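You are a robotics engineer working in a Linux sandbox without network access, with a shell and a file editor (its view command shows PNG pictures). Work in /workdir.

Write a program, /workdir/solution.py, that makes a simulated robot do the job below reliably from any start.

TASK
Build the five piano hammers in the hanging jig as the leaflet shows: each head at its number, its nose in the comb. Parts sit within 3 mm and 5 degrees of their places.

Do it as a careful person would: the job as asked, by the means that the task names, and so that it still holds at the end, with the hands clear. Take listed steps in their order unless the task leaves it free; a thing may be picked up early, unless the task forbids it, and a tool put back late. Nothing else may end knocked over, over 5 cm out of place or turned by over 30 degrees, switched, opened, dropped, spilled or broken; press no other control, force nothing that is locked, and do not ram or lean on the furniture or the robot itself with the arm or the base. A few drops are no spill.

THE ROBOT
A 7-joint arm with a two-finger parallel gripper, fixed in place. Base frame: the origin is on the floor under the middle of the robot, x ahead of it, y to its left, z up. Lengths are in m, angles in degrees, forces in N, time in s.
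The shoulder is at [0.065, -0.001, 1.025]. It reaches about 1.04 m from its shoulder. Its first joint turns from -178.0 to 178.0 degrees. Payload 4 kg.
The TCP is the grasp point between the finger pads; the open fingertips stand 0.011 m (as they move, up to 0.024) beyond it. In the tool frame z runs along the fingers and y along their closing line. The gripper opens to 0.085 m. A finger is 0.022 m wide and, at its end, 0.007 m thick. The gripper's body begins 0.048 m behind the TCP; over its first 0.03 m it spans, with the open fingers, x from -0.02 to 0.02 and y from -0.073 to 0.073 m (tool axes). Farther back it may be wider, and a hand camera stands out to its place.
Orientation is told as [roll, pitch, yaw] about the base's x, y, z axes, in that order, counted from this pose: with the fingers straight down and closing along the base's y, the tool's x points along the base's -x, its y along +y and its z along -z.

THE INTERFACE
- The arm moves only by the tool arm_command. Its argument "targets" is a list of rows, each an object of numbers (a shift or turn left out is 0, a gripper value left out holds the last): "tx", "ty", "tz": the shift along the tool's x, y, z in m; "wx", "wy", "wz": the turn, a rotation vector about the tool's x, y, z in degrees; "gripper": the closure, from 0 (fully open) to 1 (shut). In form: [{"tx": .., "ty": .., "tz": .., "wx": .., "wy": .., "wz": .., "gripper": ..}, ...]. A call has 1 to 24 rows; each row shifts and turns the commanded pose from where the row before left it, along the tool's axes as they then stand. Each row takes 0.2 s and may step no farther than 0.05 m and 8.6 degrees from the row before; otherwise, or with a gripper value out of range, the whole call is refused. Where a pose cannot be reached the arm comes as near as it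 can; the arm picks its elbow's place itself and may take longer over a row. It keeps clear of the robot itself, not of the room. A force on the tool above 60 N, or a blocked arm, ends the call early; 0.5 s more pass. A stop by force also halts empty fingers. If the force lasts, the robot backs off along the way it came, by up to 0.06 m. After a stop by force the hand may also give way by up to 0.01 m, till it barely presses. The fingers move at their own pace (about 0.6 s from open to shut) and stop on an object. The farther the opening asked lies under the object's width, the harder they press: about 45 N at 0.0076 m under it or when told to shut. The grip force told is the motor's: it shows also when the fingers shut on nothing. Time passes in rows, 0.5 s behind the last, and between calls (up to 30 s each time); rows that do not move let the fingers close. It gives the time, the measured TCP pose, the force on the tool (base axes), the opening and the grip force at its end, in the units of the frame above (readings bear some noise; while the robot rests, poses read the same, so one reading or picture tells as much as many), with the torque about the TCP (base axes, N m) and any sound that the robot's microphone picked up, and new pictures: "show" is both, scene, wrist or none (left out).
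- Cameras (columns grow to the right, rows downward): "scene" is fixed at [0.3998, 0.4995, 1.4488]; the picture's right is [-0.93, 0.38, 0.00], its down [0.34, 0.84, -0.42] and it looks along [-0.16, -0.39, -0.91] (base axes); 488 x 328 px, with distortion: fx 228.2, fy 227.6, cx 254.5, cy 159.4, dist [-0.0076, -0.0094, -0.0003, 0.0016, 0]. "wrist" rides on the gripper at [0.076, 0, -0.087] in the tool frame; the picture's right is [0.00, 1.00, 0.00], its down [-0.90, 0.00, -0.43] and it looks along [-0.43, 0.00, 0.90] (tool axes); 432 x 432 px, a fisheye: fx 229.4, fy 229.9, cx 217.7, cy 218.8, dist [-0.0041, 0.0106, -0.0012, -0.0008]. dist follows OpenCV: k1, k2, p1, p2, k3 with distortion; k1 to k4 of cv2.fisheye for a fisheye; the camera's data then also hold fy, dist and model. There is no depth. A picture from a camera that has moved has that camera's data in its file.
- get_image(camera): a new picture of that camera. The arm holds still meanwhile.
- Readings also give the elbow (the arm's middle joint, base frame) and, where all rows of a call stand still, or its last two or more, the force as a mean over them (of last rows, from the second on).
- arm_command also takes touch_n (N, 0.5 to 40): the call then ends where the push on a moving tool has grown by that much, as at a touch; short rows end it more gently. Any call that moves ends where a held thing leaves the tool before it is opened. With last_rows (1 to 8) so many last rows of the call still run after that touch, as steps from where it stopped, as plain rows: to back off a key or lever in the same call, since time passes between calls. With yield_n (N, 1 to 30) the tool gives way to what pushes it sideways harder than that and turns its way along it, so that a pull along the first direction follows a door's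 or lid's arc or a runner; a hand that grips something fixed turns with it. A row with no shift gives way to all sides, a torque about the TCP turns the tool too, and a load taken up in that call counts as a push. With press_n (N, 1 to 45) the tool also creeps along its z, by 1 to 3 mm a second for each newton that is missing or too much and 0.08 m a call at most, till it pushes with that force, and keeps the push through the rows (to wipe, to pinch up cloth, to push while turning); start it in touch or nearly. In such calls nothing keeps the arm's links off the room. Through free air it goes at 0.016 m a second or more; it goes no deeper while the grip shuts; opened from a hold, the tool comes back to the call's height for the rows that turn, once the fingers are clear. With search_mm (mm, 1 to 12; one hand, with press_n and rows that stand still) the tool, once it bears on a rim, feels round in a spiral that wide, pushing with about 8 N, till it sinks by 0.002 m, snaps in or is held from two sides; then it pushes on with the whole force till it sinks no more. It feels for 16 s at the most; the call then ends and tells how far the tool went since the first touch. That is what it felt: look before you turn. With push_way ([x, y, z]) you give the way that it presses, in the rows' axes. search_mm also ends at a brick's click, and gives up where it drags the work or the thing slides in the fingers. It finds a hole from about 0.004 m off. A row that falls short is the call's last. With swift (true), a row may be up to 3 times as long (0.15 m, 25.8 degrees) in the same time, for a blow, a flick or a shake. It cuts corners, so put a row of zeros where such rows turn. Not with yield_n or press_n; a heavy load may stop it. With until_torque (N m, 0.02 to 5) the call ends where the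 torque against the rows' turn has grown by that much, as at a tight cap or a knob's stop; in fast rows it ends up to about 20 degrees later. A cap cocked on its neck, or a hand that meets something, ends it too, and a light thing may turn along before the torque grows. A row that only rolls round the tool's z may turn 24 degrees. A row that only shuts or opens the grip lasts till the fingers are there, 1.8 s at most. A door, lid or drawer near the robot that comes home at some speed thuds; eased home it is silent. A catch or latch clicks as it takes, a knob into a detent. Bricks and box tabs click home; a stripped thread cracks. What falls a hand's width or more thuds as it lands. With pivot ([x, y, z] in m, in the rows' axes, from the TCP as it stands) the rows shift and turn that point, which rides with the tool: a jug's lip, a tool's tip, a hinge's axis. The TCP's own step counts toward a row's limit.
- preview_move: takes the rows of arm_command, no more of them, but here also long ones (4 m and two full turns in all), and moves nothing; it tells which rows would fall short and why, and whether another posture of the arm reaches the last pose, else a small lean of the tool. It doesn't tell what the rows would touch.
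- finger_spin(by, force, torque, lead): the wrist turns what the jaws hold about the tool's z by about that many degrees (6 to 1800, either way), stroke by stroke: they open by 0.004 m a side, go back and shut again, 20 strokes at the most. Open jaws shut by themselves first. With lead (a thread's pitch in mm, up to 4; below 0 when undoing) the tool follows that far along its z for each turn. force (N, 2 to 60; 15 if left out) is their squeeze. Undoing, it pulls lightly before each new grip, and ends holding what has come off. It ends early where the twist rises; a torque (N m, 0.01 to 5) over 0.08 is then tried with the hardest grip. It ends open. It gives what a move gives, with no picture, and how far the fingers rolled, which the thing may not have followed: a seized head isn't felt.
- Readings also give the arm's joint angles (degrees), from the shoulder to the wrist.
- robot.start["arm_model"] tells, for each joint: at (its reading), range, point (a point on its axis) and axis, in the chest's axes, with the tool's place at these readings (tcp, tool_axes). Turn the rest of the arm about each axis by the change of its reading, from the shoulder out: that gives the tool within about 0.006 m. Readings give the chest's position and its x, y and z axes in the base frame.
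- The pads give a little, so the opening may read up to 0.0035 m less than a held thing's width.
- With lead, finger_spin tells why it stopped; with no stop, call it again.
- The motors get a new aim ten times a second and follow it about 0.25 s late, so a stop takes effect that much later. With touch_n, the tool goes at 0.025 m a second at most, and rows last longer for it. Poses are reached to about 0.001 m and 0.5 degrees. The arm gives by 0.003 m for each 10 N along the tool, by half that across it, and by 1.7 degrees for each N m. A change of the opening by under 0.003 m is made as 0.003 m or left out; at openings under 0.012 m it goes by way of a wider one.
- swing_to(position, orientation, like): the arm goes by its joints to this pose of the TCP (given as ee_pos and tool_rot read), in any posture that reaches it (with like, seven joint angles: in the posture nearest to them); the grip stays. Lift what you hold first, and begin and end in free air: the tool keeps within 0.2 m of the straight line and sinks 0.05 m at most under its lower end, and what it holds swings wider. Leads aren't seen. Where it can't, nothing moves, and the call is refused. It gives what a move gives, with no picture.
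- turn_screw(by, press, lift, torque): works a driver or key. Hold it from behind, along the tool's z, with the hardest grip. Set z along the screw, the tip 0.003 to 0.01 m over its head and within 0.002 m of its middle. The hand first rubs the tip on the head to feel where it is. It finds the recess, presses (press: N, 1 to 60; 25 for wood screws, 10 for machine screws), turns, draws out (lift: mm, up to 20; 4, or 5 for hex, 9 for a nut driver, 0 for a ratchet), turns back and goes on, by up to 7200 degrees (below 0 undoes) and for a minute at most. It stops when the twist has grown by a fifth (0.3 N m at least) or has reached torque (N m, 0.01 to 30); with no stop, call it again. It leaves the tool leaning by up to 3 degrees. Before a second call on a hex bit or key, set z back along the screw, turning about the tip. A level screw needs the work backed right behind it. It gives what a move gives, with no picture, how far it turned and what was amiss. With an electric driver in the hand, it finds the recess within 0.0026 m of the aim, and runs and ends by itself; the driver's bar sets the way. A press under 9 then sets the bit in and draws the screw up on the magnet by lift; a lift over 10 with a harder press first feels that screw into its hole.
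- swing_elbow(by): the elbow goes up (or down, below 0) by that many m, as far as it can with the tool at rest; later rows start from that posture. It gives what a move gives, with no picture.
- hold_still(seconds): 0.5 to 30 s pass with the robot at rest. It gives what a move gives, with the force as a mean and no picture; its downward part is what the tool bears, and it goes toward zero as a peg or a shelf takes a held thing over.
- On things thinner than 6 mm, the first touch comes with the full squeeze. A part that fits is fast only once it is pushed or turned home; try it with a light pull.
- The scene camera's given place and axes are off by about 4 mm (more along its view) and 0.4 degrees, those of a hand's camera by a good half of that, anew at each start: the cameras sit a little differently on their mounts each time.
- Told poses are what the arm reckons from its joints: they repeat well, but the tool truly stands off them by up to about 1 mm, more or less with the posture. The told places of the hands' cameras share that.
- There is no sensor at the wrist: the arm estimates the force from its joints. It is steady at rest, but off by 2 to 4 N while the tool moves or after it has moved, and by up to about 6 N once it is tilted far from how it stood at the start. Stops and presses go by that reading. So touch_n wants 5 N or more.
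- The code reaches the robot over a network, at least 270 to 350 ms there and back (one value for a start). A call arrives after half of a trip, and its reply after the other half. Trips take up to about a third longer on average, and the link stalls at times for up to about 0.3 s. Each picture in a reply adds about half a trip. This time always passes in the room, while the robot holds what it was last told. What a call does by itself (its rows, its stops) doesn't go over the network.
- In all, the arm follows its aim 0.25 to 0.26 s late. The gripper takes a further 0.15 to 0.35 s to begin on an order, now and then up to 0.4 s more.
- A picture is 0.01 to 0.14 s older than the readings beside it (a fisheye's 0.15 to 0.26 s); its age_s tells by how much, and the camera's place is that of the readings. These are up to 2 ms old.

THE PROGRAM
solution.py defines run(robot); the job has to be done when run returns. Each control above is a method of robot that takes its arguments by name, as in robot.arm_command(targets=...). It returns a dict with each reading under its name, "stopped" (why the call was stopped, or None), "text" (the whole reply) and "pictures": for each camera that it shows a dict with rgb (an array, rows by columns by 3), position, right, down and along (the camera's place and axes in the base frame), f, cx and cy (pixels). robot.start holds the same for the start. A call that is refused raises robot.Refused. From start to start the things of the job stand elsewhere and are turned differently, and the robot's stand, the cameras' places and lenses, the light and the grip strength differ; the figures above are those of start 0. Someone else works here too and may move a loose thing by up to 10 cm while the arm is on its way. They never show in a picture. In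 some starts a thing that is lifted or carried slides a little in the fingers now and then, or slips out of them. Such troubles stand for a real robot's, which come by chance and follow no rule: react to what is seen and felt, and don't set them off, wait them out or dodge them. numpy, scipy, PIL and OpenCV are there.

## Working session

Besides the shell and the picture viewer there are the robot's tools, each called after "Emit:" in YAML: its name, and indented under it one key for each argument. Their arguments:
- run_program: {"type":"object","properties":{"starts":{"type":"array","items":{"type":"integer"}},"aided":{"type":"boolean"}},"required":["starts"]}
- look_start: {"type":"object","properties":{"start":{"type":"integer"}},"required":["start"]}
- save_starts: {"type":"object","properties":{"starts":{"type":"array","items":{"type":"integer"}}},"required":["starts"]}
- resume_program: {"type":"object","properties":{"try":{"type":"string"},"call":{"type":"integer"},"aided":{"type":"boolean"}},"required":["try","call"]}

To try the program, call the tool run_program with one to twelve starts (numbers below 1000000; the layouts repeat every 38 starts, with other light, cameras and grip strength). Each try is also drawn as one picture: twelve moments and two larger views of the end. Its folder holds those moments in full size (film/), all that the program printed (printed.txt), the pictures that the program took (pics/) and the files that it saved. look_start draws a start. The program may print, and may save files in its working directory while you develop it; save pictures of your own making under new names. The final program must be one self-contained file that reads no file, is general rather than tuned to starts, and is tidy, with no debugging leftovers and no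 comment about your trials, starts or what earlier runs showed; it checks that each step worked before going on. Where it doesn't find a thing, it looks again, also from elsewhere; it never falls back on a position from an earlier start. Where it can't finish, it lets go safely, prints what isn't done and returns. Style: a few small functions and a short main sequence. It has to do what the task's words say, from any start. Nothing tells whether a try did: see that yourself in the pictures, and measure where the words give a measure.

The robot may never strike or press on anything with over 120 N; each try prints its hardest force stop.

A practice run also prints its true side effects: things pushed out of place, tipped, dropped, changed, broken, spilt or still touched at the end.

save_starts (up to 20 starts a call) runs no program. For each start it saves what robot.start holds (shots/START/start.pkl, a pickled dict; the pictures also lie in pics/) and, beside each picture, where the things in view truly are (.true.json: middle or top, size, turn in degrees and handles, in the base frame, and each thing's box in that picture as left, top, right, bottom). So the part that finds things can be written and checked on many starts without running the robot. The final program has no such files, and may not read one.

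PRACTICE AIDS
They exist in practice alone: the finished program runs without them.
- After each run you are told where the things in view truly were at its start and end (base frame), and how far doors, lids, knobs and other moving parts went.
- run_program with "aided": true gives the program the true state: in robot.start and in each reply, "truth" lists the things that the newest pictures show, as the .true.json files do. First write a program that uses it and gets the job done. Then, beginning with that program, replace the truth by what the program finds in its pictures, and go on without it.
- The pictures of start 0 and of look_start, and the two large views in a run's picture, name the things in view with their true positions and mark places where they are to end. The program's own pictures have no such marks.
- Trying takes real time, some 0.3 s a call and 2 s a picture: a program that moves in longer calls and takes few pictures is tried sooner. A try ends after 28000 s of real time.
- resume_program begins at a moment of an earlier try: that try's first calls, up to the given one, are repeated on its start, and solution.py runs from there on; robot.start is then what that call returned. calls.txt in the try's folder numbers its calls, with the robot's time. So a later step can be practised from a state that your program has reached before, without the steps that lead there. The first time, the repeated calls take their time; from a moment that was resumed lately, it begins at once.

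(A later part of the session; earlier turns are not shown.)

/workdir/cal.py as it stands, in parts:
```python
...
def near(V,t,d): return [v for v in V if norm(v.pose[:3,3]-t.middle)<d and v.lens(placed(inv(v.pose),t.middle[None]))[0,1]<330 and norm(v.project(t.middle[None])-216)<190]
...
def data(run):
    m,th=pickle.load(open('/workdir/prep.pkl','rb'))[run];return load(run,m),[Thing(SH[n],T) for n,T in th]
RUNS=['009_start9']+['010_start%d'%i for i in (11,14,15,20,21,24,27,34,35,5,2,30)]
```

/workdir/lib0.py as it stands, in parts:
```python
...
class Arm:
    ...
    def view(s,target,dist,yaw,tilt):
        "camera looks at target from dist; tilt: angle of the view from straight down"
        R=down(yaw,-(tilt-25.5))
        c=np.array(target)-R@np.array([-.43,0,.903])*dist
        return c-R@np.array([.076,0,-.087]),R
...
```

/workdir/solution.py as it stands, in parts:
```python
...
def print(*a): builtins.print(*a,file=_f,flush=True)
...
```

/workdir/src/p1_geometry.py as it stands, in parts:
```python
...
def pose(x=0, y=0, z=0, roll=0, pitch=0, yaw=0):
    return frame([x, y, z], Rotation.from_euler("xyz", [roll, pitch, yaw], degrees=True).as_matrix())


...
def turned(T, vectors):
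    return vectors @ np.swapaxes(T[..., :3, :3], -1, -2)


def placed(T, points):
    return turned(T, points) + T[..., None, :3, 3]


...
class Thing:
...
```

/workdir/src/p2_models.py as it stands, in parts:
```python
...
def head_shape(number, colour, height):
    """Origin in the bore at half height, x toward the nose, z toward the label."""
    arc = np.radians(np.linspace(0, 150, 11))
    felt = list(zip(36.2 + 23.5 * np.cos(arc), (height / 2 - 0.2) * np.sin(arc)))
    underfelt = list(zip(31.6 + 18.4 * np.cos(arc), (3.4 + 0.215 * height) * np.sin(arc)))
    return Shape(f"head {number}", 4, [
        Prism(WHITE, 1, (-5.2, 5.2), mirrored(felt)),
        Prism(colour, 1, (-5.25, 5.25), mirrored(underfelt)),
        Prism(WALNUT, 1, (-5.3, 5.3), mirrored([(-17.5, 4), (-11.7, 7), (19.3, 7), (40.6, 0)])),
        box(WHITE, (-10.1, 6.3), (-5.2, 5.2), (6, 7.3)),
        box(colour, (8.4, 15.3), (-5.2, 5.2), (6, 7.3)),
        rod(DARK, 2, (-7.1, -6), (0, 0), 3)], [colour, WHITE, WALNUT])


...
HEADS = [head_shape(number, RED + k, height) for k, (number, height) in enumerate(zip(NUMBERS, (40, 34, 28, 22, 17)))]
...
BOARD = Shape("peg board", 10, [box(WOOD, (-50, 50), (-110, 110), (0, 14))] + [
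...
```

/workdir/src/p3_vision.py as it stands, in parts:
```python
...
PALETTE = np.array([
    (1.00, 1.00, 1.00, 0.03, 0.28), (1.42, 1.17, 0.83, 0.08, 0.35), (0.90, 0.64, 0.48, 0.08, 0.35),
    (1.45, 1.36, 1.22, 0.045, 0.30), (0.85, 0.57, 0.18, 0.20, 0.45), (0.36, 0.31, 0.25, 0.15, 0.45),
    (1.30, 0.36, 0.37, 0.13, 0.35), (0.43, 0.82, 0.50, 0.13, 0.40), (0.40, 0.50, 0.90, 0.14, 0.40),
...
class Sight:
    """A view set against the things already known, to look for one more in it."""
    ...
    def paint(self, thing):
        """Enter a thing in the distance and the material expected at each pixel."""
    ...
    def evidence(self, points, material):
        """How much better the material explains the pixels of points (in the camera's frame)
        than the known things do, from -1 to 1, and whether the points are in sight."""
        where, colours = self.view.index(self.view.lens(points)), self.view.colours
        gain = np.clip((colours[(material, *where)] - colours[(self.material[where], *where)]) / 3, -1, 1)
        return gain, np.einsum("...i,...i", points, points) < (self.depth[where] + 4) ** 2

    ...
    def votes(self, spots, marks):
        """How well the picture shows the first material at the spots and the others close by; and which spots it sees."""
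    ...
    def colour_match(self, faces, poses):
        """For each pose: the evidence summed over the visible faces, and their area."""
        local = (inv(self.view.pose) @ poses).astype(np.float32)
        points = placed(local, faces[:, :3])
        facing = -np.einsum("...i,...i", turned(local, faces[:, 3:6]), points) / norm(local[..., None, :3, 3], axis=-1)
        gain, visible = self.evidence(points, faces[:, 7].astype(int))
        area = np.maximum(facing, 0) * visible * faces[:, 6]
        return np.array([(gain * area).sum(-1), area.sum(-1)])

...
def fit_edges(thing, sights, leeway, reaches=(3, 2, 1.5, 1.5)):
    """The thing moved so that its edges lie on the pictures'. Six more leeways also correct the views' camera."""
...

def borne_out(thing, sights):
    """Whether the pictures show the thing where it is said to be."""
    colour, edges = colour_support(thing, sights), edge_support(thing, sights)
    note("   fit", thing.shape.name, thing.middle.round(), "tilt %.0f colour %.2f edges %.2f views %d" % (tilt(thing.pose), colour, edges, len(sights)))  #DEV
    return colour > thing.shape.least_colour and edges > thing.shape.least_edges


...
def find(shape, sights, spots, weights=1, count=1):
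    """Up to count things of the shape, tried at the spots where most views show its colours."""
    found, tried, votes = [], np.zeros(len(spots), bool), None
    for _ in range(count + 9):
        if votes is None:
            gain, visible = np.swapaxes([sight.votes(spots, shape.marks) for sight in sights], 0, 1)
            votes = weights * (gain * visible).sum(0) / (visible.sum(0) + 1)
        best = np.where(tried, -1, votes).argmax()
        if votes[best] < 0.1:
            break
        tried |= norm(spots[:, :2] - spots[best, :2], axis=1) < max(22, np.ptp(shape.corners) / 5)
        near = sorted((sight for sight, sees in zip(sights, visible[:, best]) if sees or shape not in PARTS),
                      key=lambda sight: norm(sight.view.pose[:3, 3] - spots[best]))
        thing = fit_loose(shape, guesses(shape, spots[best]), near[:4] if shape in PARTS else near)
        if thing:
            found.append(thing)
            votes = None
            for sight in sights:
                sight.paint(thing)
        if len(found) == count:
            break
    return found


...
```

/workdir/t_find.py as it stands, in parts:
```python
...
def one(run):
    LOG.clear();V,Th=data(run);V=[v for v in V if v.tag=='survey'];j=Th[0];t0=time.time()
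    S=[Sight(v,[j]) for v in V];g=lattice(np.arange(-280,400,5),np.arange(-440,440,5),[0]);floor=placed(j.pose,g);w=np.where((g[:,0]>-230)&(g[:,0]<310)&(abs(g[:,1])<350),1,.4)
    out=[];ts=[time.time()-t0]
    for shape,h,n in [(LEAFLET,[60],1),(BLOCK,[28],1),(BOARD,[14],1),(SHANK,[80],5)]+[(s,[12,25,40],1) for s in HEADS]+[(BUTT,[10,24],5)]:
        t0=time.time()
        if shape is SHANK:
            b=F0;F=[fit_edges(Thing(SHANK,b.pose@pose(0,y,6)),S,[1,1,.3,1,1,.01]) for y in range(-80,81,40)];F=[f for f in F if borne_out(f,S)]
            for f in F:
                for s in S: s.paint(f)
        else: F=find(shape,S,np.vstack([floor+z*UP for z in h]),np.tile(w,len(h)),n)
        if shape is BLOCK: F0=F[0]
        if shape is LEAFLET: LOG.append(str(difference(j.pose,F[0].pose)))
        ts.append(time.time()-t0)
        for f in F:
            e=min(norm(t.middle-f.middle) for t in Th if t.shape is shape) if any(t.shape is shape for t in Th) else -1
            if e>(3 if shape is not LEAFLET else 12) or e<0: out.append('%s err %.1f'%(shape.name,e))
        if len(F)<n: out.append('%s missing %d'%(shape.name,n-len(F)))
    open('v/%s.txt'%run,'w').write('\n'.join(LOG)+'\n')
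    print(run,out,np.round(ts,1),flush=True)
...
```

View /workdir/v/a.png

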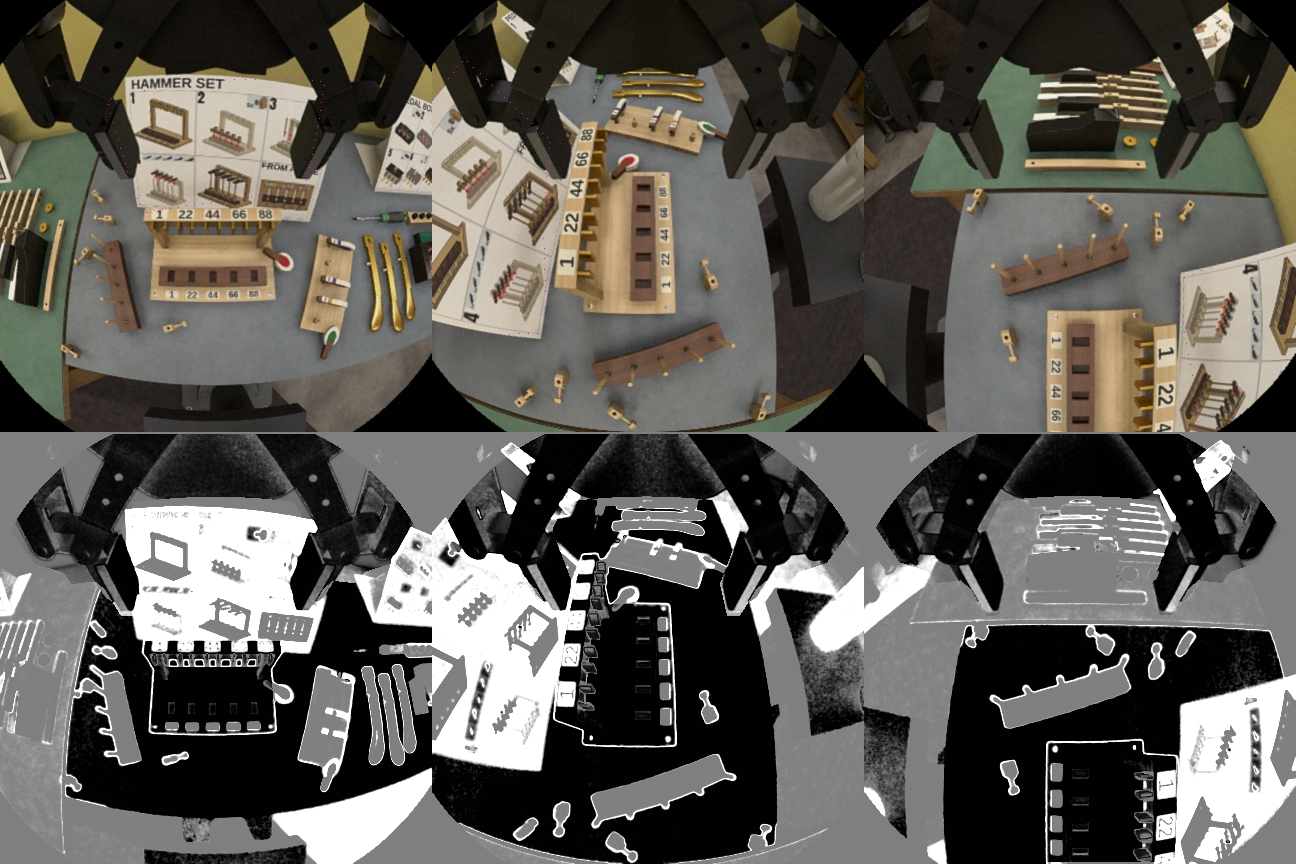

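```bash
cd /workdir; export OMP_NUM_THREADS=1 OPENBLAS_NUM_THREADS=1; python - <<'E'
from cal import *
D={}
for run in RUNS:
    V,Th=data(run)
    for t in Th:
        if t.shape not in HEADS: continue
        W=near(V,t,330)
        if len(W)<2: continue
        S=[Sight(v,Th[:2]) for v in W];t=fit_edges(t,S,FREE)
        for s in S:
            v=s.view;d0=s.depth.copy();s.paint(t);own=s.depth<d0
            seen=np.log(v.image+8);red,green,blue=np.moveaxis(seen,-1,0)
            table=(abs(red-green+.03)<.08)&(abs(blue-green)<.1)&(v.image[...,1]>60)&(v.sink>.7);tone=np.median(v.image[table],0)
            for k in (WHITE,WALNUT,t.shape.marks[0]):
                M=(cv2.erode(((s.material==k)&own).astype(np.uint8),np.ones((3,3)))>0)
                D.setdefault(k,[]).append(np.c_[seen[M]-np.log(tone+8),v.image[M].max(1)>247])
for k in D:
    X=np.vstack(D[k]);b=X[:,3].mean();X=X[X[:,3]==0,:3];sh=X.mean(1)
    for nm,Y in (('lit',X[sh>np.median(sh)]),('dim',X[sh<np.percentile(sh,25)])):
        s_=Y.mean(1);c=Y-s_[:,None];cm=np.median(c,0);print(k,nm,len(Y),'burnt %.2f'%b,(np.exp(cm+np.median(s_))*148-8)/140,'chroma',cm,'shade',np.percentile(s_,[5,50,95]),'r',np.percentile(norm(c-cm,axis=1),[50,90]))
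E
```

```text
3 lit 22061 burnt 0.41 [1.87 1.75 1.57] chroma [ 0.08  0.01 -0.09] shade [0.45 0.52 0.64] r [0.02 0.05]
3 dim 11031 burnt 0.41 [1.22 1.12 0.97] chroma [ 0.1   0.02 -0.12] shade [-0.33  0.09  0.25] r [0.04 0.11]
2 lit 18606 burnt 0.02 [0.95 0.66 0.5 ] chroma [ 0.31 -0.02 -0.29] shade [-0.46 -0.36 -0.16] r [0.06 0.12]
2 dim 9303 burnt 0.02 [0.57 0.38 0.23] chroma [ 0.38  0.02 -0.4 ] shade [-1.21 -0.9  -0.77] r [0.06 0.18]
6 lit 3234 burnt 0.01 [1.44 0.4  0.43] chroma [ 0.77 -0.41 -0.36] shade [-0.48 -0.42 -0.31] r [0.05 0.18]
6 dim 1617 burnt 0.01 [1.26 0.31 0.34] chroma [ 0.82 -0.45 -0.38] shade [-0.71 -0.6  -0.57] r [0.03 0.08]
7 lit 1980 burnt 0.00 [0.46 0.88 0.55] chroma [-0.26  0.35 -0.09] shade [-0.52 -0.47 -0.34] r [0.07 0.15]
7 dim 990 burnt 0.00 [0.37 0.78 0.47] chroma [-0.29  0.38 -0.08] shade [-1.36 -0.61 -0.58] r [0.05 0.23]
9 lit 686 burnt 0.32 [1.79 1.36 0.48] chroma [ 0.5   0.24 -0.74] shade [-0.04  0.06  0.17] r [0.11 0.24]
9 dim 343 burnt 0.32 [0.96 0.64 0.14] chroma [ 0.67  0.29 -0.96] shade [-0.91 -0.71 -0.53] r [0.14 0.36]
10 lit 764 burnt 0.00 [1.06 0.57 1.19] chroma [ 0.16 -0.42  0.27] shade [-0.16 -0.1  -0.04] r [0.05 0.11]
10 dim 382 burnt 0.00 [0.52 0.26 0.48] chroma [ 0.22 -0.37  0.14] shade [-0.98 -0.83 -0.38] r [0.08 0.17]
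8 lit 443 burnt 0.00 [0.54 0.68 1.19] chroma [-0.32 -0.1   0.42] shade [-0.37 -0.26 -0.15] r [0.09 0.18]
8 dim 222 burnt 0.00 [0.31 0.37 0.6 ] chroma [-0.24 -0.1   0.34] shade [-1.06 -0.82 -0.75] r [0.09 0.19]
```

```bash
cd /workdir/src && python - <<'E'
s=open('p3_vision.py').read()
s=s.replace("(0.90, 0.64, 0.48, 0.08, 0.35)","(0.85, 0.59, 0.43, 0.09, 0.40)").replace("(1.45, 1.36, 1.22, 0.045, 0.30)","(1.60, 1.50, 1.33, 0.045, 0.35)")
s=s.replace('''        facing = -np.einsum("...i,...i", turned(local, faces[:, 3:6]), points) / norm(local[..., None, :3, 3], axis=-1)
''','''        facing = -np.einsum("...i,...i", turned(local, faces[:, 3:6]), points)
''').replace("area = np.maximum(facing, 0) * visible * faces[:, 6]",'area = np.maximum(facing, 0) * visible * faces[:, 6] * self.view.focal[0] ** 2 / np.einsum("...i,...i", points, points) ** 1.5').replace("and their area.","and their area in pixels.")
s=s.replace("/ 3, -1, 1)\n        gains = [cv2.blur","/ 3, -0.3, 1)\n        gains = [cv2.blur")
s=s.replace('''def borne_out(thing, sights):''','''def head_colour(thing, sights):
    """Which of the five colours a head's band and underfelt show."""
    faces = thing.shape.faces[thing.shape.faces[:, 7] >= RED]
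    gains = [sum(sight.colour_match(np.c_[faces[:, :7], np.full(len(faces), colour)], thing.pose)[0] for sight in sights)
             for colour in range(RED, PURPLE + 1)]
    return RED + np.argmax(gains)


def borne_out(thing, sights):''')
s=s.replace('''    return colour > thing.shape.least_colour and edges > thing.shape.least_edges
''','''    if thing.shape in HEADS and head_colour(thing, sights) != thing.shape.marks[0]:
        return False
    return colour > thing.shape.least_colour and edges > thing.shape.least_edges
''')
s=s.replace("if votes[best] < 0.1:","if votes[best] < 0.05:")
open('p3_vision.py','w').write(s)
s=open('p2_models.py').read()
s=s.replace("[colour, WHITE, WALNUT])","[colour, WHITE, WALNUT], 0.25, 0.62)")
open('p2_models.py','w').write(s)
s=open('../t_find.py').read()
s=s.replace("        else: F=find(","""        elif shape in HEADS and (F:=[f for f in [fit_edges(Thing(shape,F1.pose@pose(-20.3,y,39.5,pitch=3)),S,[1,1,1,2,2,4]) for y in range(-88,89,44) if head_colour(Thing(shape,F1.pose@pose(-20.3,y,39.5,pitch=3)),S)==shape.marks[0]] if borne_out(f,S)]):
            for s in S: s.paint(F[0])
        else: F=find(""").replace("        if shape is BLOCK: F0=F[0]","        if shape is BLOCK: F0=F[0]\n        if shape is BOARD: F1=F[0]")
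open('../t_find.py','w').write(s)
E
cd /workdir; export OMP_NUM_THREADS=1 OPENBLAS_NUM_THREADS=1; time python t_find.py; cat v/010_start35.txt | head -12; grep -h "leaflet\|board" v/010*.txt | cut -c8- | sort | head -50
```

```text
010_start11 [] [1.  4.5 2.2 2.8 1.  1.6 2.1 0.5 0.3 0.4 3.6]
009_start9 ['head 22 missing 1', 'head 66 err 4.7'] [0.8 4.2 3.1 7.3 1.1 1.2 8.4 0.6 1.3 1.4 4. ]
010_start14 [] [0.5 3.7 1.8 2.2 0.6 1.1 1.5 1.3 1.4 1.4 4. ]
010_start20 [] [0.9 4.  2.8 3.4 0.9 1.8 2.2 0.2 0.2 0.3 2.4]
010_start15 ['leaflet err 711.7'] [0.8 8.2 2.4 5.8 1.  0.4 1.5 0.3 0.3 0.3 5. ]
010_start21 [] [0.4 2.  1.4 1.5 0.4 1.  0.8 0.8 0.6 1.1 2.4]
010_start24 ['shank err 3.1', 'butt err 3.2'] [0.4 2.1 1.4 5.3 0.5 0.9 1.2 0.2 0.2 0.2 3.1]
010_start34 [] [0.5 2.1 1.7 1.8 0.5 0.9 1.4 0.4 0.4 0.4 3.2]
010_start27 [] [0.4 2.4 1.8 3.3 0.5 0.9 7.5 0.3 0.3 0.3 3.1]
010_start35 [] [0.8 2.8 1.5 1.9 0.5 1.  1.4 0.2 0.2 0.3 3.2]
010_start5 ['head 1 missing 1'] [0.7 2.4 2.  2.  0.7 1.1 1.4 1.2 1.  1.4 4.1]
010_start2 [] [0.9 3.2 2.  2.4 1.1 2.  1.7 1.7 1.1 1.6 3.9]
010_start30 ['head 22 missing 1'] [0.6 2.8 1.8 4.2 0.9 1.3 7.6 0.3 0.2 0.2 2.4]
   fit leaflet [726.  35. 873.] tilt 0 colour 0.77 edges 0.52 views 9
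[246.21 -34.63  -0.    -0.     0.    -5.77]
   fit shank block [455. 269. 754.] tilt 0 colour 0.92 edges 0.89 views 9
   fit peg board [ 452. -193.  761.] tilt 0 colour 0.86 edges 0.67 views 9
   fit shank [531. 295. 804.] tilt 0 colour 0.47 edges 0.76 views 9
   fit shank [493. 282. 804.] tilt 0 colour 0.34 edges 0.77 views 9
   fit shank [455. 269. 804.] tilt 0 colour 0.25 edges 0.84 views 9
   fit shank [418. 256. 804.] tilt 0 colour 0.26 edges 0.86 views 9
   fit shank [380. 244. 804.] tilt 0 colour 0.44 edges 0.79 views 9
   fit head 1 [517. -72. 755.] tilt 97 colour 0.75 edges 0.81 views 4
   fit head 22 [ 367. -163.  778.] tilt 5 colour -0.60 edges 0.24 views 9
   fit head 22 [ 493. -208.  778.] tilt 3 colour -0.85 edges 0.10 views 9
leaflet [  96. -740.  873.] tilt 0 colour 0.66 edges 0.70 views 9
leaflet [ -19. -689.  873.] tilt 0 colour 0.34 edges 0.51 views 9
leaflet [ 131. -744.  873.] tilt 0 colour 0.69 edges 0.83 views 9
leaflet [ 138. -739.  873.] tilt 0 colour 0.72 edges 0.70 views 9
leaflet [ 154. -341.  873.] tilt 0 colour 0.37 edges 0.62 views 9
leaflet [ 198. -751.  873.] tilt 0 colour 0.41 edges 0.73 views 9
leaflet [ 837. -143.  873.] tilt 0 colour 0.29 edges 0.62 views 9
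leaflet [722. 139. 873.] tilt 0 colour 0.35 edges 0.47 views 9
leaflet [726.  35. 873.] tilt 0 colour 0.77 edges 0.52 views 9
leaflet [732. 108. 873.] tilt 0 colour 0.51 edges 0.61 views 9
leaflet [761.  79. 873.] tilt 0 colour 0.32 edges 0.66 views 9
leaflet [802. 293. 873.] tilt 0 colour 0.73 edges 0.62 views 9
leaflet [820.   8. 873.] tilt 0 colour 0.41 edges 0.65 views 9
peg board [  50. -415.  761.] tilt 0 colour 0.00 edges 0.27 views 9
peg board [ -58. -370.  761.] tilt 0 colour 0.86 edges 0.69 views 9
peg board [ -69. -375.  761.] tilt 0 colour 0.84 edges 0.64 views 9
peg board [ 140. -412.  761.] tilt 0 colour 0.01 edges 0.16 views 9
peg board [ 152. -423.  761.] tilt 0 colour -0.00 edges 0.23 views 9
peg board [ 403. -198.  761.] tilt 0 colour 0.75 edges 0.48 views 9
peg board [ 452. -193.  761.] tilt 0 colour 0.86 edges 0.67 views 9
peg board [ 477. -108.  761.] tilt 0 colour 0.83 edges 0.69 views 9
peg board [ 522. -322.  761.] tilt 0 colour 0.70 edges 0.65 views 9
peg board [-110. -439.  761.] tilt 0 colour 0.85 edges 0.49 views 9
peg board [-128. -449.  761.] tilt 0 colour 0.86 edges 0.68 views 9
peg board [-183. -368.  761.] tilt 0 colour 0.84 edges 0.69 views 9
peg board [142. 515. 761.] tilt 0 colour 0.15 edges 0.14 views 9
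peg board [199. 234. 761.] tilt 0 colour -0.01 edges 0.15 views 9
peg board [416.   5. 761.] tilt 0 colour 0.87 edges 0.70 views 9
peg board [422. -29. 761.] tilt 0 colour 0.74 edges 0.50 views 9
peg board [502. -84. 761.] tilt 0 colour 0.81 edges 0.50 views 9
real	2m13.814s
user	3m56.359s
sys	0m3.718s
```

```bash
cd /workdir; export OMP_NUM_THREADS=1 OPENBLAS_NUM_THREADS=1; python - <<'E'
from cal import *
for run in RUNS:
    V,Th=data(run);o=[]
    for v in V[:9]:
        s=Sight(v,Th);seen=np.log(v.image+8);red,green,blue=np.moveaxis(seen,-1,0)
        table=(abs(red-green+.03)<.08)&(abs(blue-green)<.1)&(v.image[...,1]>60)&(v.sink>.7);tone=np.log(np.median(v.image[table],0)+8)
        P=placed(inv(Th[0].pose)@v.pose,(v.rays*s.depth[...,None]).reshape(-1,3)).reshape(432,432,3);ok=(s.depth>0)&(P[...,0]>-190)&(P[...,0]<130)&(abs(P[...,1])<330)
        r=[tone[0]-tone[2],tone[1]]
        for M in (ok&(s.material==TABLE),(s.material==ANY_COLOUR)&(s.depth>0),ok&(s.material==WOOD)):
            X=seen[M];r+=[np.median(X[:,0]-X[:,2]),np.median(X[:,1])-tone[1]] if len(X)>500 else [np.nan]*2
        o.append(r)
    print(run,np.nanmedian(o,0),np.nanstd(o,0)[[0,2,4]])
E
grep -h "head 22\|head 1 " v/009_start9.txt v/010_start5.txt v/010_start30.txt | grep -v "views 9"|cut -c8-| head -30
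```

```text
009_start9 [0.01 5.04 0.   0.02 0.11 0.41 0.43 0.24] [0.   0.   0.03]
010_start11 [0.02 5.01 0.01 0.01 0.12 0.36 0.44 0.23] [0.   0.   0.01]
010_start14 [0.03 4.93 0.02 0.01 0.14 0.41 0.47 0.24] [0.01 0.   0.01]
010_start15 [0.02 5.   0.02 0.   0.12 0.32 0.43 0.19] [0.   0.   0.01]
010_start20 [-0.12  4.92 -0.12  0.01  0.02  0.35  0.32  0.22] [0.01 0.   0.02]
010_start21 [-0.09  5.14 -0.1   0.02  0.01  0.33  0.32  0.22] [0.01 0.   0.04]
010_start24 [-0.02  4.84 -0.02  0.02  0.1   0.39  0.42  0.22] [0.   0.   0.01]
010_start27 [-0.1   5.14 -0.11  0.01  0.01  0.36  0.31  0.24] [0.01 0.   0.  ]
010_start34 [-0.04  5.18 -0.05  0.01  0.04  0.36  0.35  0.23] [0.   0.   0.03]
010_start35 [-0.01  4.74 -0.   -0.01  0.14  0.39  0.45  0.22] [0.01 0.01 0.  ]
010_start5 [0.04 5.05 0.04 0.   0.13 0.34 0.45 0.23] [0.   0.   0.02]
010_start2 [0.03 5.14 0.03 0.   0.12 0.36 0.45 0.19] [0.   0.   0.02]
010_start30 [-0.01  4.92 -0.01  0.    0.13  0.37  0.45  0.23] [0.   0.   0.04]
head 1 [586. 204. 754.] tilt 111 colour 0.72 edges 0.87 views 4
head 22 [ 76. 352. 781.] tilt 83 colour 0.31 edges 0.09 views 4
head 22 [271. 626. 767.] tilt 119 colour 0.29 edges 0.25 views 4
head 22 [416. 719. 764.] tilt 52 colour 0.15 edges 0.14 views 4
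head 22 [394. 682. 785.] tilt 67 colour 0.12 edges 0.18 views 4
head 22 [356. 654. 762.] tilt 17 colour 0.16 edges 0.25 views 4
head 22 [341. 641. 758.] tilt 14 colour 0.19 edges 0.25 views 4
head 22 [266. 613. 784.] tilt 63 colour 0.29 edges 0.31 views 4
head 22 [213. 563. 775.] tilt 79 colour 0.26 edges 0.32 views 4
head 22 [ 79. 346. 792.] tilt 136 colour 0.34 edges 0.09 views 4
head 22 [183. 527. 783.] tilt 132 colour 0.26 edges 0.36 views 4
head 1 [487. -89. 760.] tilt 3 colour 0.21 edges 0.73 views 4
head 22 [ 278. -159.  755.] tilt 94 colour 0.43 edges 0.87 views 4
head 1 [539. -96. 756.] tilt 15 colour 0.72 edges 0.83 views 4
head 22 [571. 598. 771.] tilt 154 colour 0.30 edges 0.32 views 4
head 22 [662. 552. 782.] tilt 17 colour 0.15 edges 0.24 views 4
head 22 [507. 605. 768.] tilt 140 colour 0.26 edges 0.36 views 4
head 22 [642. 552. 785.] tilt 29 colour 0.14 edges 0.21 views 4
head 22 [377. 594. 780.] tilt 78 colour 0.23 edges 0.22 views 4
head 22 [689. 560. 775.] tilt 79 colour 0.15 edges 0.22 views 4
head 22 [443. 593. 779.] tilt 79 colour 0.27 edges 0.33 views 4
head 22 [248. 551. 770.] tilt 133 colour 0.36 edges 0.09 views 4
head 22 [576. 611. 762.] tilt 148 colour 0.32 edges 0.37 views 4
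head 22 [543. 599. 778.] tilt 79 colour 0.30 edges 0.32 views 4
```

```bash
cd /workdir && ls && wc -l src/*.py *.py && cat src/p1_geometry.py src/p2_models.py
```

```text
_built.py
cal.py
caljig.py
dev.py
dh.pkl
findjig.py
fitlib.py
geo.py
jigfit.pkl
jigs.pkl
lib0.py
lib1.py
m0.pkl
models_param.py
mont.py
pics
prep.pkl
prep.py
runs
sheet.py
shots
solution.py
src
start0
t_find.py
truths.py
up.py
v
  198 src/p1_geometry.py
   77 src/p2_models.py
  298 src/p3_vision.py
  576 _built.py
   56 cal.py
   21 caljig.py
   32 dev.py
   34 findjig.py
  109 fitlib.py
   51 geo.py
   49 lib0.py
   61 lib1.py
   88 models_param.py
   12 mont.py
   27 prep.py
   10 sheet.py
   83 solution.py
   26 t_find.py
   16 truths.py
   10 up.py
 1834 total
"""Build five piano hammers in the hanging jig: butts, then shanks, then heads.

Things are modelled as convex prisms and found in the wrist camera's pictures by
their colours and edges. Lengths are in mm and angles in degrees; a pose is a
4 x 4 matrix, in the base frame unless said otherwise.
"""
from dataclasses import dataclass
from functools import cached_property, lru_cache

import cv2
import numpy as np
from numpy.linalg import inv, norm
from scipy.spatial.transform import Rotation

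# ---------------------------------------------------------------- poses

UP = np.array([0.0, 0.0, 1.0])
TABLE_HEIGHT = 740.0
rng = np.random.default_rng(0)


def frame(place, axes):
    place = np.asarray(place, float)
    T = np.zeros(np.broadcast_shapes(place.shape[:-1], axes.shape[:-2]) + (4, 4))
    T[..., :3, :3], T[..., :3, 3], T[..., 3, 3] = axes, place, 1
    return T


def pose(x=0, y=0, z=0, roll=0, pitch=0, yaw=0):
    return frame([x, y, z], Rotation.from_euler("xyz", [roll, pitch, yaw], degrees=True).as_matrix())


def twist(step):
    """The pose for a shift and a rotation vector, six numbers in all."""
    step = np.asarray(step, float)
    turn = Rotation.from_rotvec(step[..., 3:].reshape(-1, 3), degrees=True).as_matrix()
    return frame(step[..., :3], turn.reshape(step.shape[:-1] + (3, 3)))


def difference(A, B):
    """The shift and rotation vector from pose A to pose B, in A's axes."""
    D = inv(A) @ B
    return np.r_[D[:3, 3], Rotation.from_matrix(D[:3, :3]).as_rotvec(degrees=True)]


def turned(T, vectors):
    return vectors @ np.swapaxes(T[..., :3, :3], -1, -2)


def placed(T, points):
    return turned(T, points) + T[..., None, :3, 3]


def shifted(T, shift):
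    return frame(T[..., :3, 3] + shift, T[..., :3, :3])


def unit(vectors):
    return vectors / np.maximum(norm(vectors, axis=-1, keepdims=True), 1e-9)


def tilt(T):
    return np.degrees(np.arccos(np.clip(T[..., 2, 2], -1, 1)))


def heading(T):
    return np.degrees(np.arctan2(T[1, 0], T[0, 0]))


def lattice(*ranges):
    return np.stack(np.meshgrid(*ranges, indexing="ij"), -1).reshape(-1, len(ranges))


def middles(length, step):
    """The middles of equal pieces no longer than step, as fractions of the length."""
    count = max(1, int(np.ceil(length / step)))
    return (np.arange(count) + 0.5) / count


# ---------------------------------------------------------------- solids

class Prism:
    """A convex outline drawn out along one axis."""

    def __init__(self, material, axis, span, outline):
        outline = np.array(outline, float)
        self.material = material
        self.low, self.high = (np.insert(outline, axis, end, 1) for end in sorted(span))
        self.corners = np.vstack([self.low, self.high])
        self.axis = np.eye(3)[axis]
        self.sides = np.roll(self.low, -1, 0) - self.low
        walls = unit(np.cross(self.sides, self.axis))
        self.walls = walls * np.sign(walls[0] @ (self.low[0] - self.low.mean(0)))
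        self.normals = np.vstack([self.walls, -self.axis, self.axis])
        self.offsets = (self.corners @ self.normals.T).max(0)

    def gap(self, points):
        """How far the points lie outside (inside: below zero)."""
        return (self.normals @ points.T - self.offsets[:, None]).max(0)

    def entry(self, origin, rays):
        """How far the rays from the origin go before they meet the prism."""
        pace = self.normals @ rays.T + 1e-12
        reach = (self.offsets - self.normals @ origin)[:, None] / pace
        near = np.where(pace < 0, reach, 0).max(0)
        far = np.where(pace > 0, reach, np.inf).min(0)
        return np.where((near < far) & (near > 0), near, np.inf)

    def faces(self, step):
        """Patches of the surface: place, normal, area and material."""
        rise = self.high[0] - self.low[0]
        for start, side, wall in zip(self.low, self.sides, self.walls):
            cells = lattice(middles(norm(side), step), middles(norm(rise), step))
            for a, b in cells:
                yield *(start + a * side + b * rise), *wall, norm(side) * norm(rise) / len(cells), self.material
        first, size = self.low.min(0), np.ptp(self.low, axis=0)
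        cells = first + size * lattice(*(middles(length, step) for length in size))
        cells = cells[self.gap(cells) < 1e-6]
        area = norm(np.cross(self.low - first, self.sides).sum(0)) / 2 / len(cells)
        for cell in cells:
            yield *cell, *-self.axis, area, self.material
            yield *(cell + rise), *self.axis, area, self.material

    def edges(self, step):
        """Points on the edges: place, direction and the normals of the two faces."""
        for i, (low, high, side, wall) in enumerate(zip(self.low, self.high, self.sides, self.walls)):
            for start, run, other in ((low, side, -self.axis), (high, side, self.axis),
                                      (low, high - low, self.walls[i - 1])):
                for part in middles(norm(run), step) if norm(run) > 0.5 else ():
                    yield start + part * run, unit(run), wall, other


def box(material, x, y, z):
    return Prism(material, 2, z, [(x[0], y[0]), (x[1], y[0]), (x[1], y[1]), (x[0], y[1])])


def oval(middle, a, b, count=12):
    angle = np.linspace(0, 2 * np.pi, count, endpoint=False)
    return np.c_[middle[0] + a * np.cos(angle), middle[1] + b * np.sin(angle)]


def rod(material, axis, span, middle, radius):
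    return Prism(material, axis, span, oval(middle, radius, radius))


def mirrored(half):
    """An outline that is the same on both sides of its first axis."""
    return list(half) + [(a, -b) for a, b in half[::-1] if b]


class Shape:
    """A rigid body of prisms, sampled at the given step and looked for by the materials that mark it."""

    def __init__(self, name, step, prisms, marks=(), least_colour=0.4, least_edges=0.55):
        self.name, self.step, self.prisms = name, step, prisms
        self.marks, self.least_colour, self.least_edges = marks, least_colour, least_edges
        self.corners = np.vstack([prism.corners for prism in prisms])
        self.middle = (self.corners.min(0) + self.corners.max(0)) / 2

    def gap(self, points):
        return np.min([prism.gap(points) for prism in self.prisms], 0)

    def entry(self, origin, rays):
        return np.min([prism.entry(origin, rays) for prism in self.prisms], 0)

    @cached_property
    def faces(self):
        rows = np.array([row for prism in self.prisms for row in prism.faces(self.step)])
        return rows[self.gap(rows[:, :3] + 0.02 * rows[:, 3:6]) > 0].astype(np.float32)

    @cached_property
    def edges(self):
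        rows = np.array([row for prism in self.prisms for row in prism.edges(self.step)])
        return rows[self.gap(rows[:, 0]) > -0.02]

    @cached_property
    def cloud(self):
        """Points all over the surface, a few mm apart."""
        points = np.vstack([self.corners, self.edges[:, 0], self.faces[:, :3]])
        return points[np.unique(np.rint(points / 3), axis=0, return_index=True)[1]]


@dataclass(eq=False)
class Thing:
    shape: Shape
    pose: np.ndarray

    @property
    def middle(self):
        return placed(self.pose, self.shape.middle[None])[0]

    def at(self, T):
        return Thing(self.shape, T)

    def gap(self, points):
        return self.shape.gap(placed(inv(self.pose), points))


# ---------------------------------------------------------------- the things

TABLE, WOOD, WALNUT, WHITE, BRASS, DARK, RED, GREEN, BLUE, YELLOW, PURPLE, ANY_COLOUR = range(12)
NUMBERS = (1, 22, 44, 66, 88)
POCKETS = (84, 42, 0, -42, -84)


def jig_shape():
    """Origin on the table under the middle pocket, x toward the comb, y toward number 1."""
    prisms = [box(WOOD, (-50, 94.5), (-130, 130), (0, 12)),
              box(WALNUT, (-20, 20), (-110, 110), (11, 28)),
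              box(WOOD, (62.5, 84.5), (-110, 110), (138, 162))]
    prisms += [box(WOOD, (62.5, 84.5), (95.5 * side, 110 * side), (11, 139)) for side in (-1, 1)]
    tooth = np.array([(50, 9.3), (50.5, 12), (63, 9.3), (63, 6.6)])
    for y in POCKETS:
        prisms += [box(DARK, (-12, 12), (y - 7, y + 7), (27, 28.1)),
                   box(WHITE, (-42, -27), (y - 13.4, y + 13.4), (11, 12.1))]
        prisms += [Prism(BRASS, 2, (138, 162), tooth * (1, side) + (0, y)) for side in (-1, 1)]
    return Shape("jig", 10, prisms, [WALNUT], 0.3, 0.4)


def head_shape(number, colour, height):
    """Origin in the bore at half height, x toward the nose, z toward the label."""
    arc = np.radians(np.linspace(0, 150, 11))
    felt = list(zip(36.2 + 23.5 * np.cos(arc), (height / 2 - 0.2) * np.sin(arc)))
    underfelt = list(zip(31.6 + 18.4 * np.cos(arc), (3.4 + 0.215 * height) * np.sin(arc)))
    return Shape(f"head {number}", 4, [
        Prism(WHITE, 1, (-5.2, 5.2), mirrored(felt)),
        Prism(colour, 1, (-5.25, 5.25), mirrored(underfelt)),
        Prism(WALNUT, 1, (-5.3, 5.3), mirrored([(-17.5, 4), (-11.7, 7), (19.3, 7), (40.6, 0)])),
        box(WHITE, (-10.1, 6.3), (-5.2, 5.2), (6, 7.3)),
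        box(colour, (8.4, 15.3), (-5.2, 5.2), (6, 7.3)),
        rod(DARK, 2, (-7.1, -6), (0, 0), 3)], [colour, WHITE, WALNUT], 0.25, 0.62)


JIG = jig_shape()
HEADS = [head_shape(number, RED + k, height) for k, (number, height) in enumerate(zip(NUMBERS, (40, 34, 28, 22, 17)))]
# A butt's origin is in its foot under the bore; its catcher points along -x.
BUTT = Shape("butt", 4, [
    Prism(WOOD, 1, (-6, 6), [(-11, 0), (11, 0), (11, 31.5), (7, 36), (-7, 36), (-11, 31.5)]),
    Prism(WOOD, 1, (-5, 5), [(-10, 13), (-14.7, 17), (-14.7, 22.5), (-10, 26)]),
    rod(WOOD, 0, (-30, -10), (0, 29), 2.1),
    box(WOOD, (-37, -29), (-5, 5), (22, 36)),
    rod(DARK, 2, (35, 36.1), (0, 0), 2.9)], [WOOD])
SHANK = Shape("shank", 6, [rod(WOOD, 2, (0, 115), (0, 0), 2.85)], [WOOD], -0.2)
BLOCK = Shape("shank block", 8, [box(WALNUT, (-20, 20), (-100, 100), (0, 28))], [WALNUT])
BOARD = Shape("peg board", 10, [box(WOOD, (-50, 50), (-110, 110), (0, 14))] + [
    rod(WOOD, 2, span, (-20.3, y), radius) for y in range(-88, 89, 44) for span, radius in (((13, 32), 5.7), ((31, 42), 2.4))], [WOOD], 0.4, 0.35)
LEAFLET = Shape("leaflet", 20, [Prism(WHITE, 1, (-210, 210), [(-96.5, 0), (96.5, 0), (0, 265)])], [WHITE], 0.3, 0)
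PARTS = [BUTT, SHANK, *HEADS]


def fingertip(opening):
    """How far the fingertips stand beyond the TCP."""
    return np.sqrt(57.5 ** 2 - (opening / 2 - 5.7) ** 2) - 33


@lru_cache
def hand_shape(opening):
    """The gripper with its camera and the wrist, in the tool frame."""
    inner, tip = opening / 2, fingertip(opening)
    knuckle = (63 + opening / 8.5, -58 - opening / 4)
    prisms = [box(DARK, (-20, 20), (-30, 30), (-80, -58)),
              rod(DARK, 2, (-350, -72), (0, 0), 39),
              box(DARK, (-55, -30), (-25, 25), (-122, -84)),
              box(DARK, (62, 96), (-15, 15), (-118, -85)),
              box(DARK, (30, 78), (-46, 46), (-165, -118))]
    pad = [(inner, tip), (inner + 7.5, tip), (inner + 7.5, tip - 40), (inner, tip - 40)]
    back = [(inner + 7, tip - 16), (inner + 17, tip - 40), (inner + 7, tip - 40)]
    link = [(inner + 1, tip - 39), (inner + 14, tip - 39), (inner + 14, tip - 51), (20, -82), (6, -78)]
    crank = [(inner + 7, tip - 40), (inner + 18, tip - 37), (inner + 33, tip - 48), knuckle, (knuckle[0], -96), (15, -80)]
    for side in (-1, 1):
        for width, outline in ((11, pad), (9, back), (20, link), (13, crank)):
            prisms.append(Prism(DARK, 0, (-width, width), np.multiply(outline, (side, 1))))
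    return Shape("hand", 10, prisms)
```

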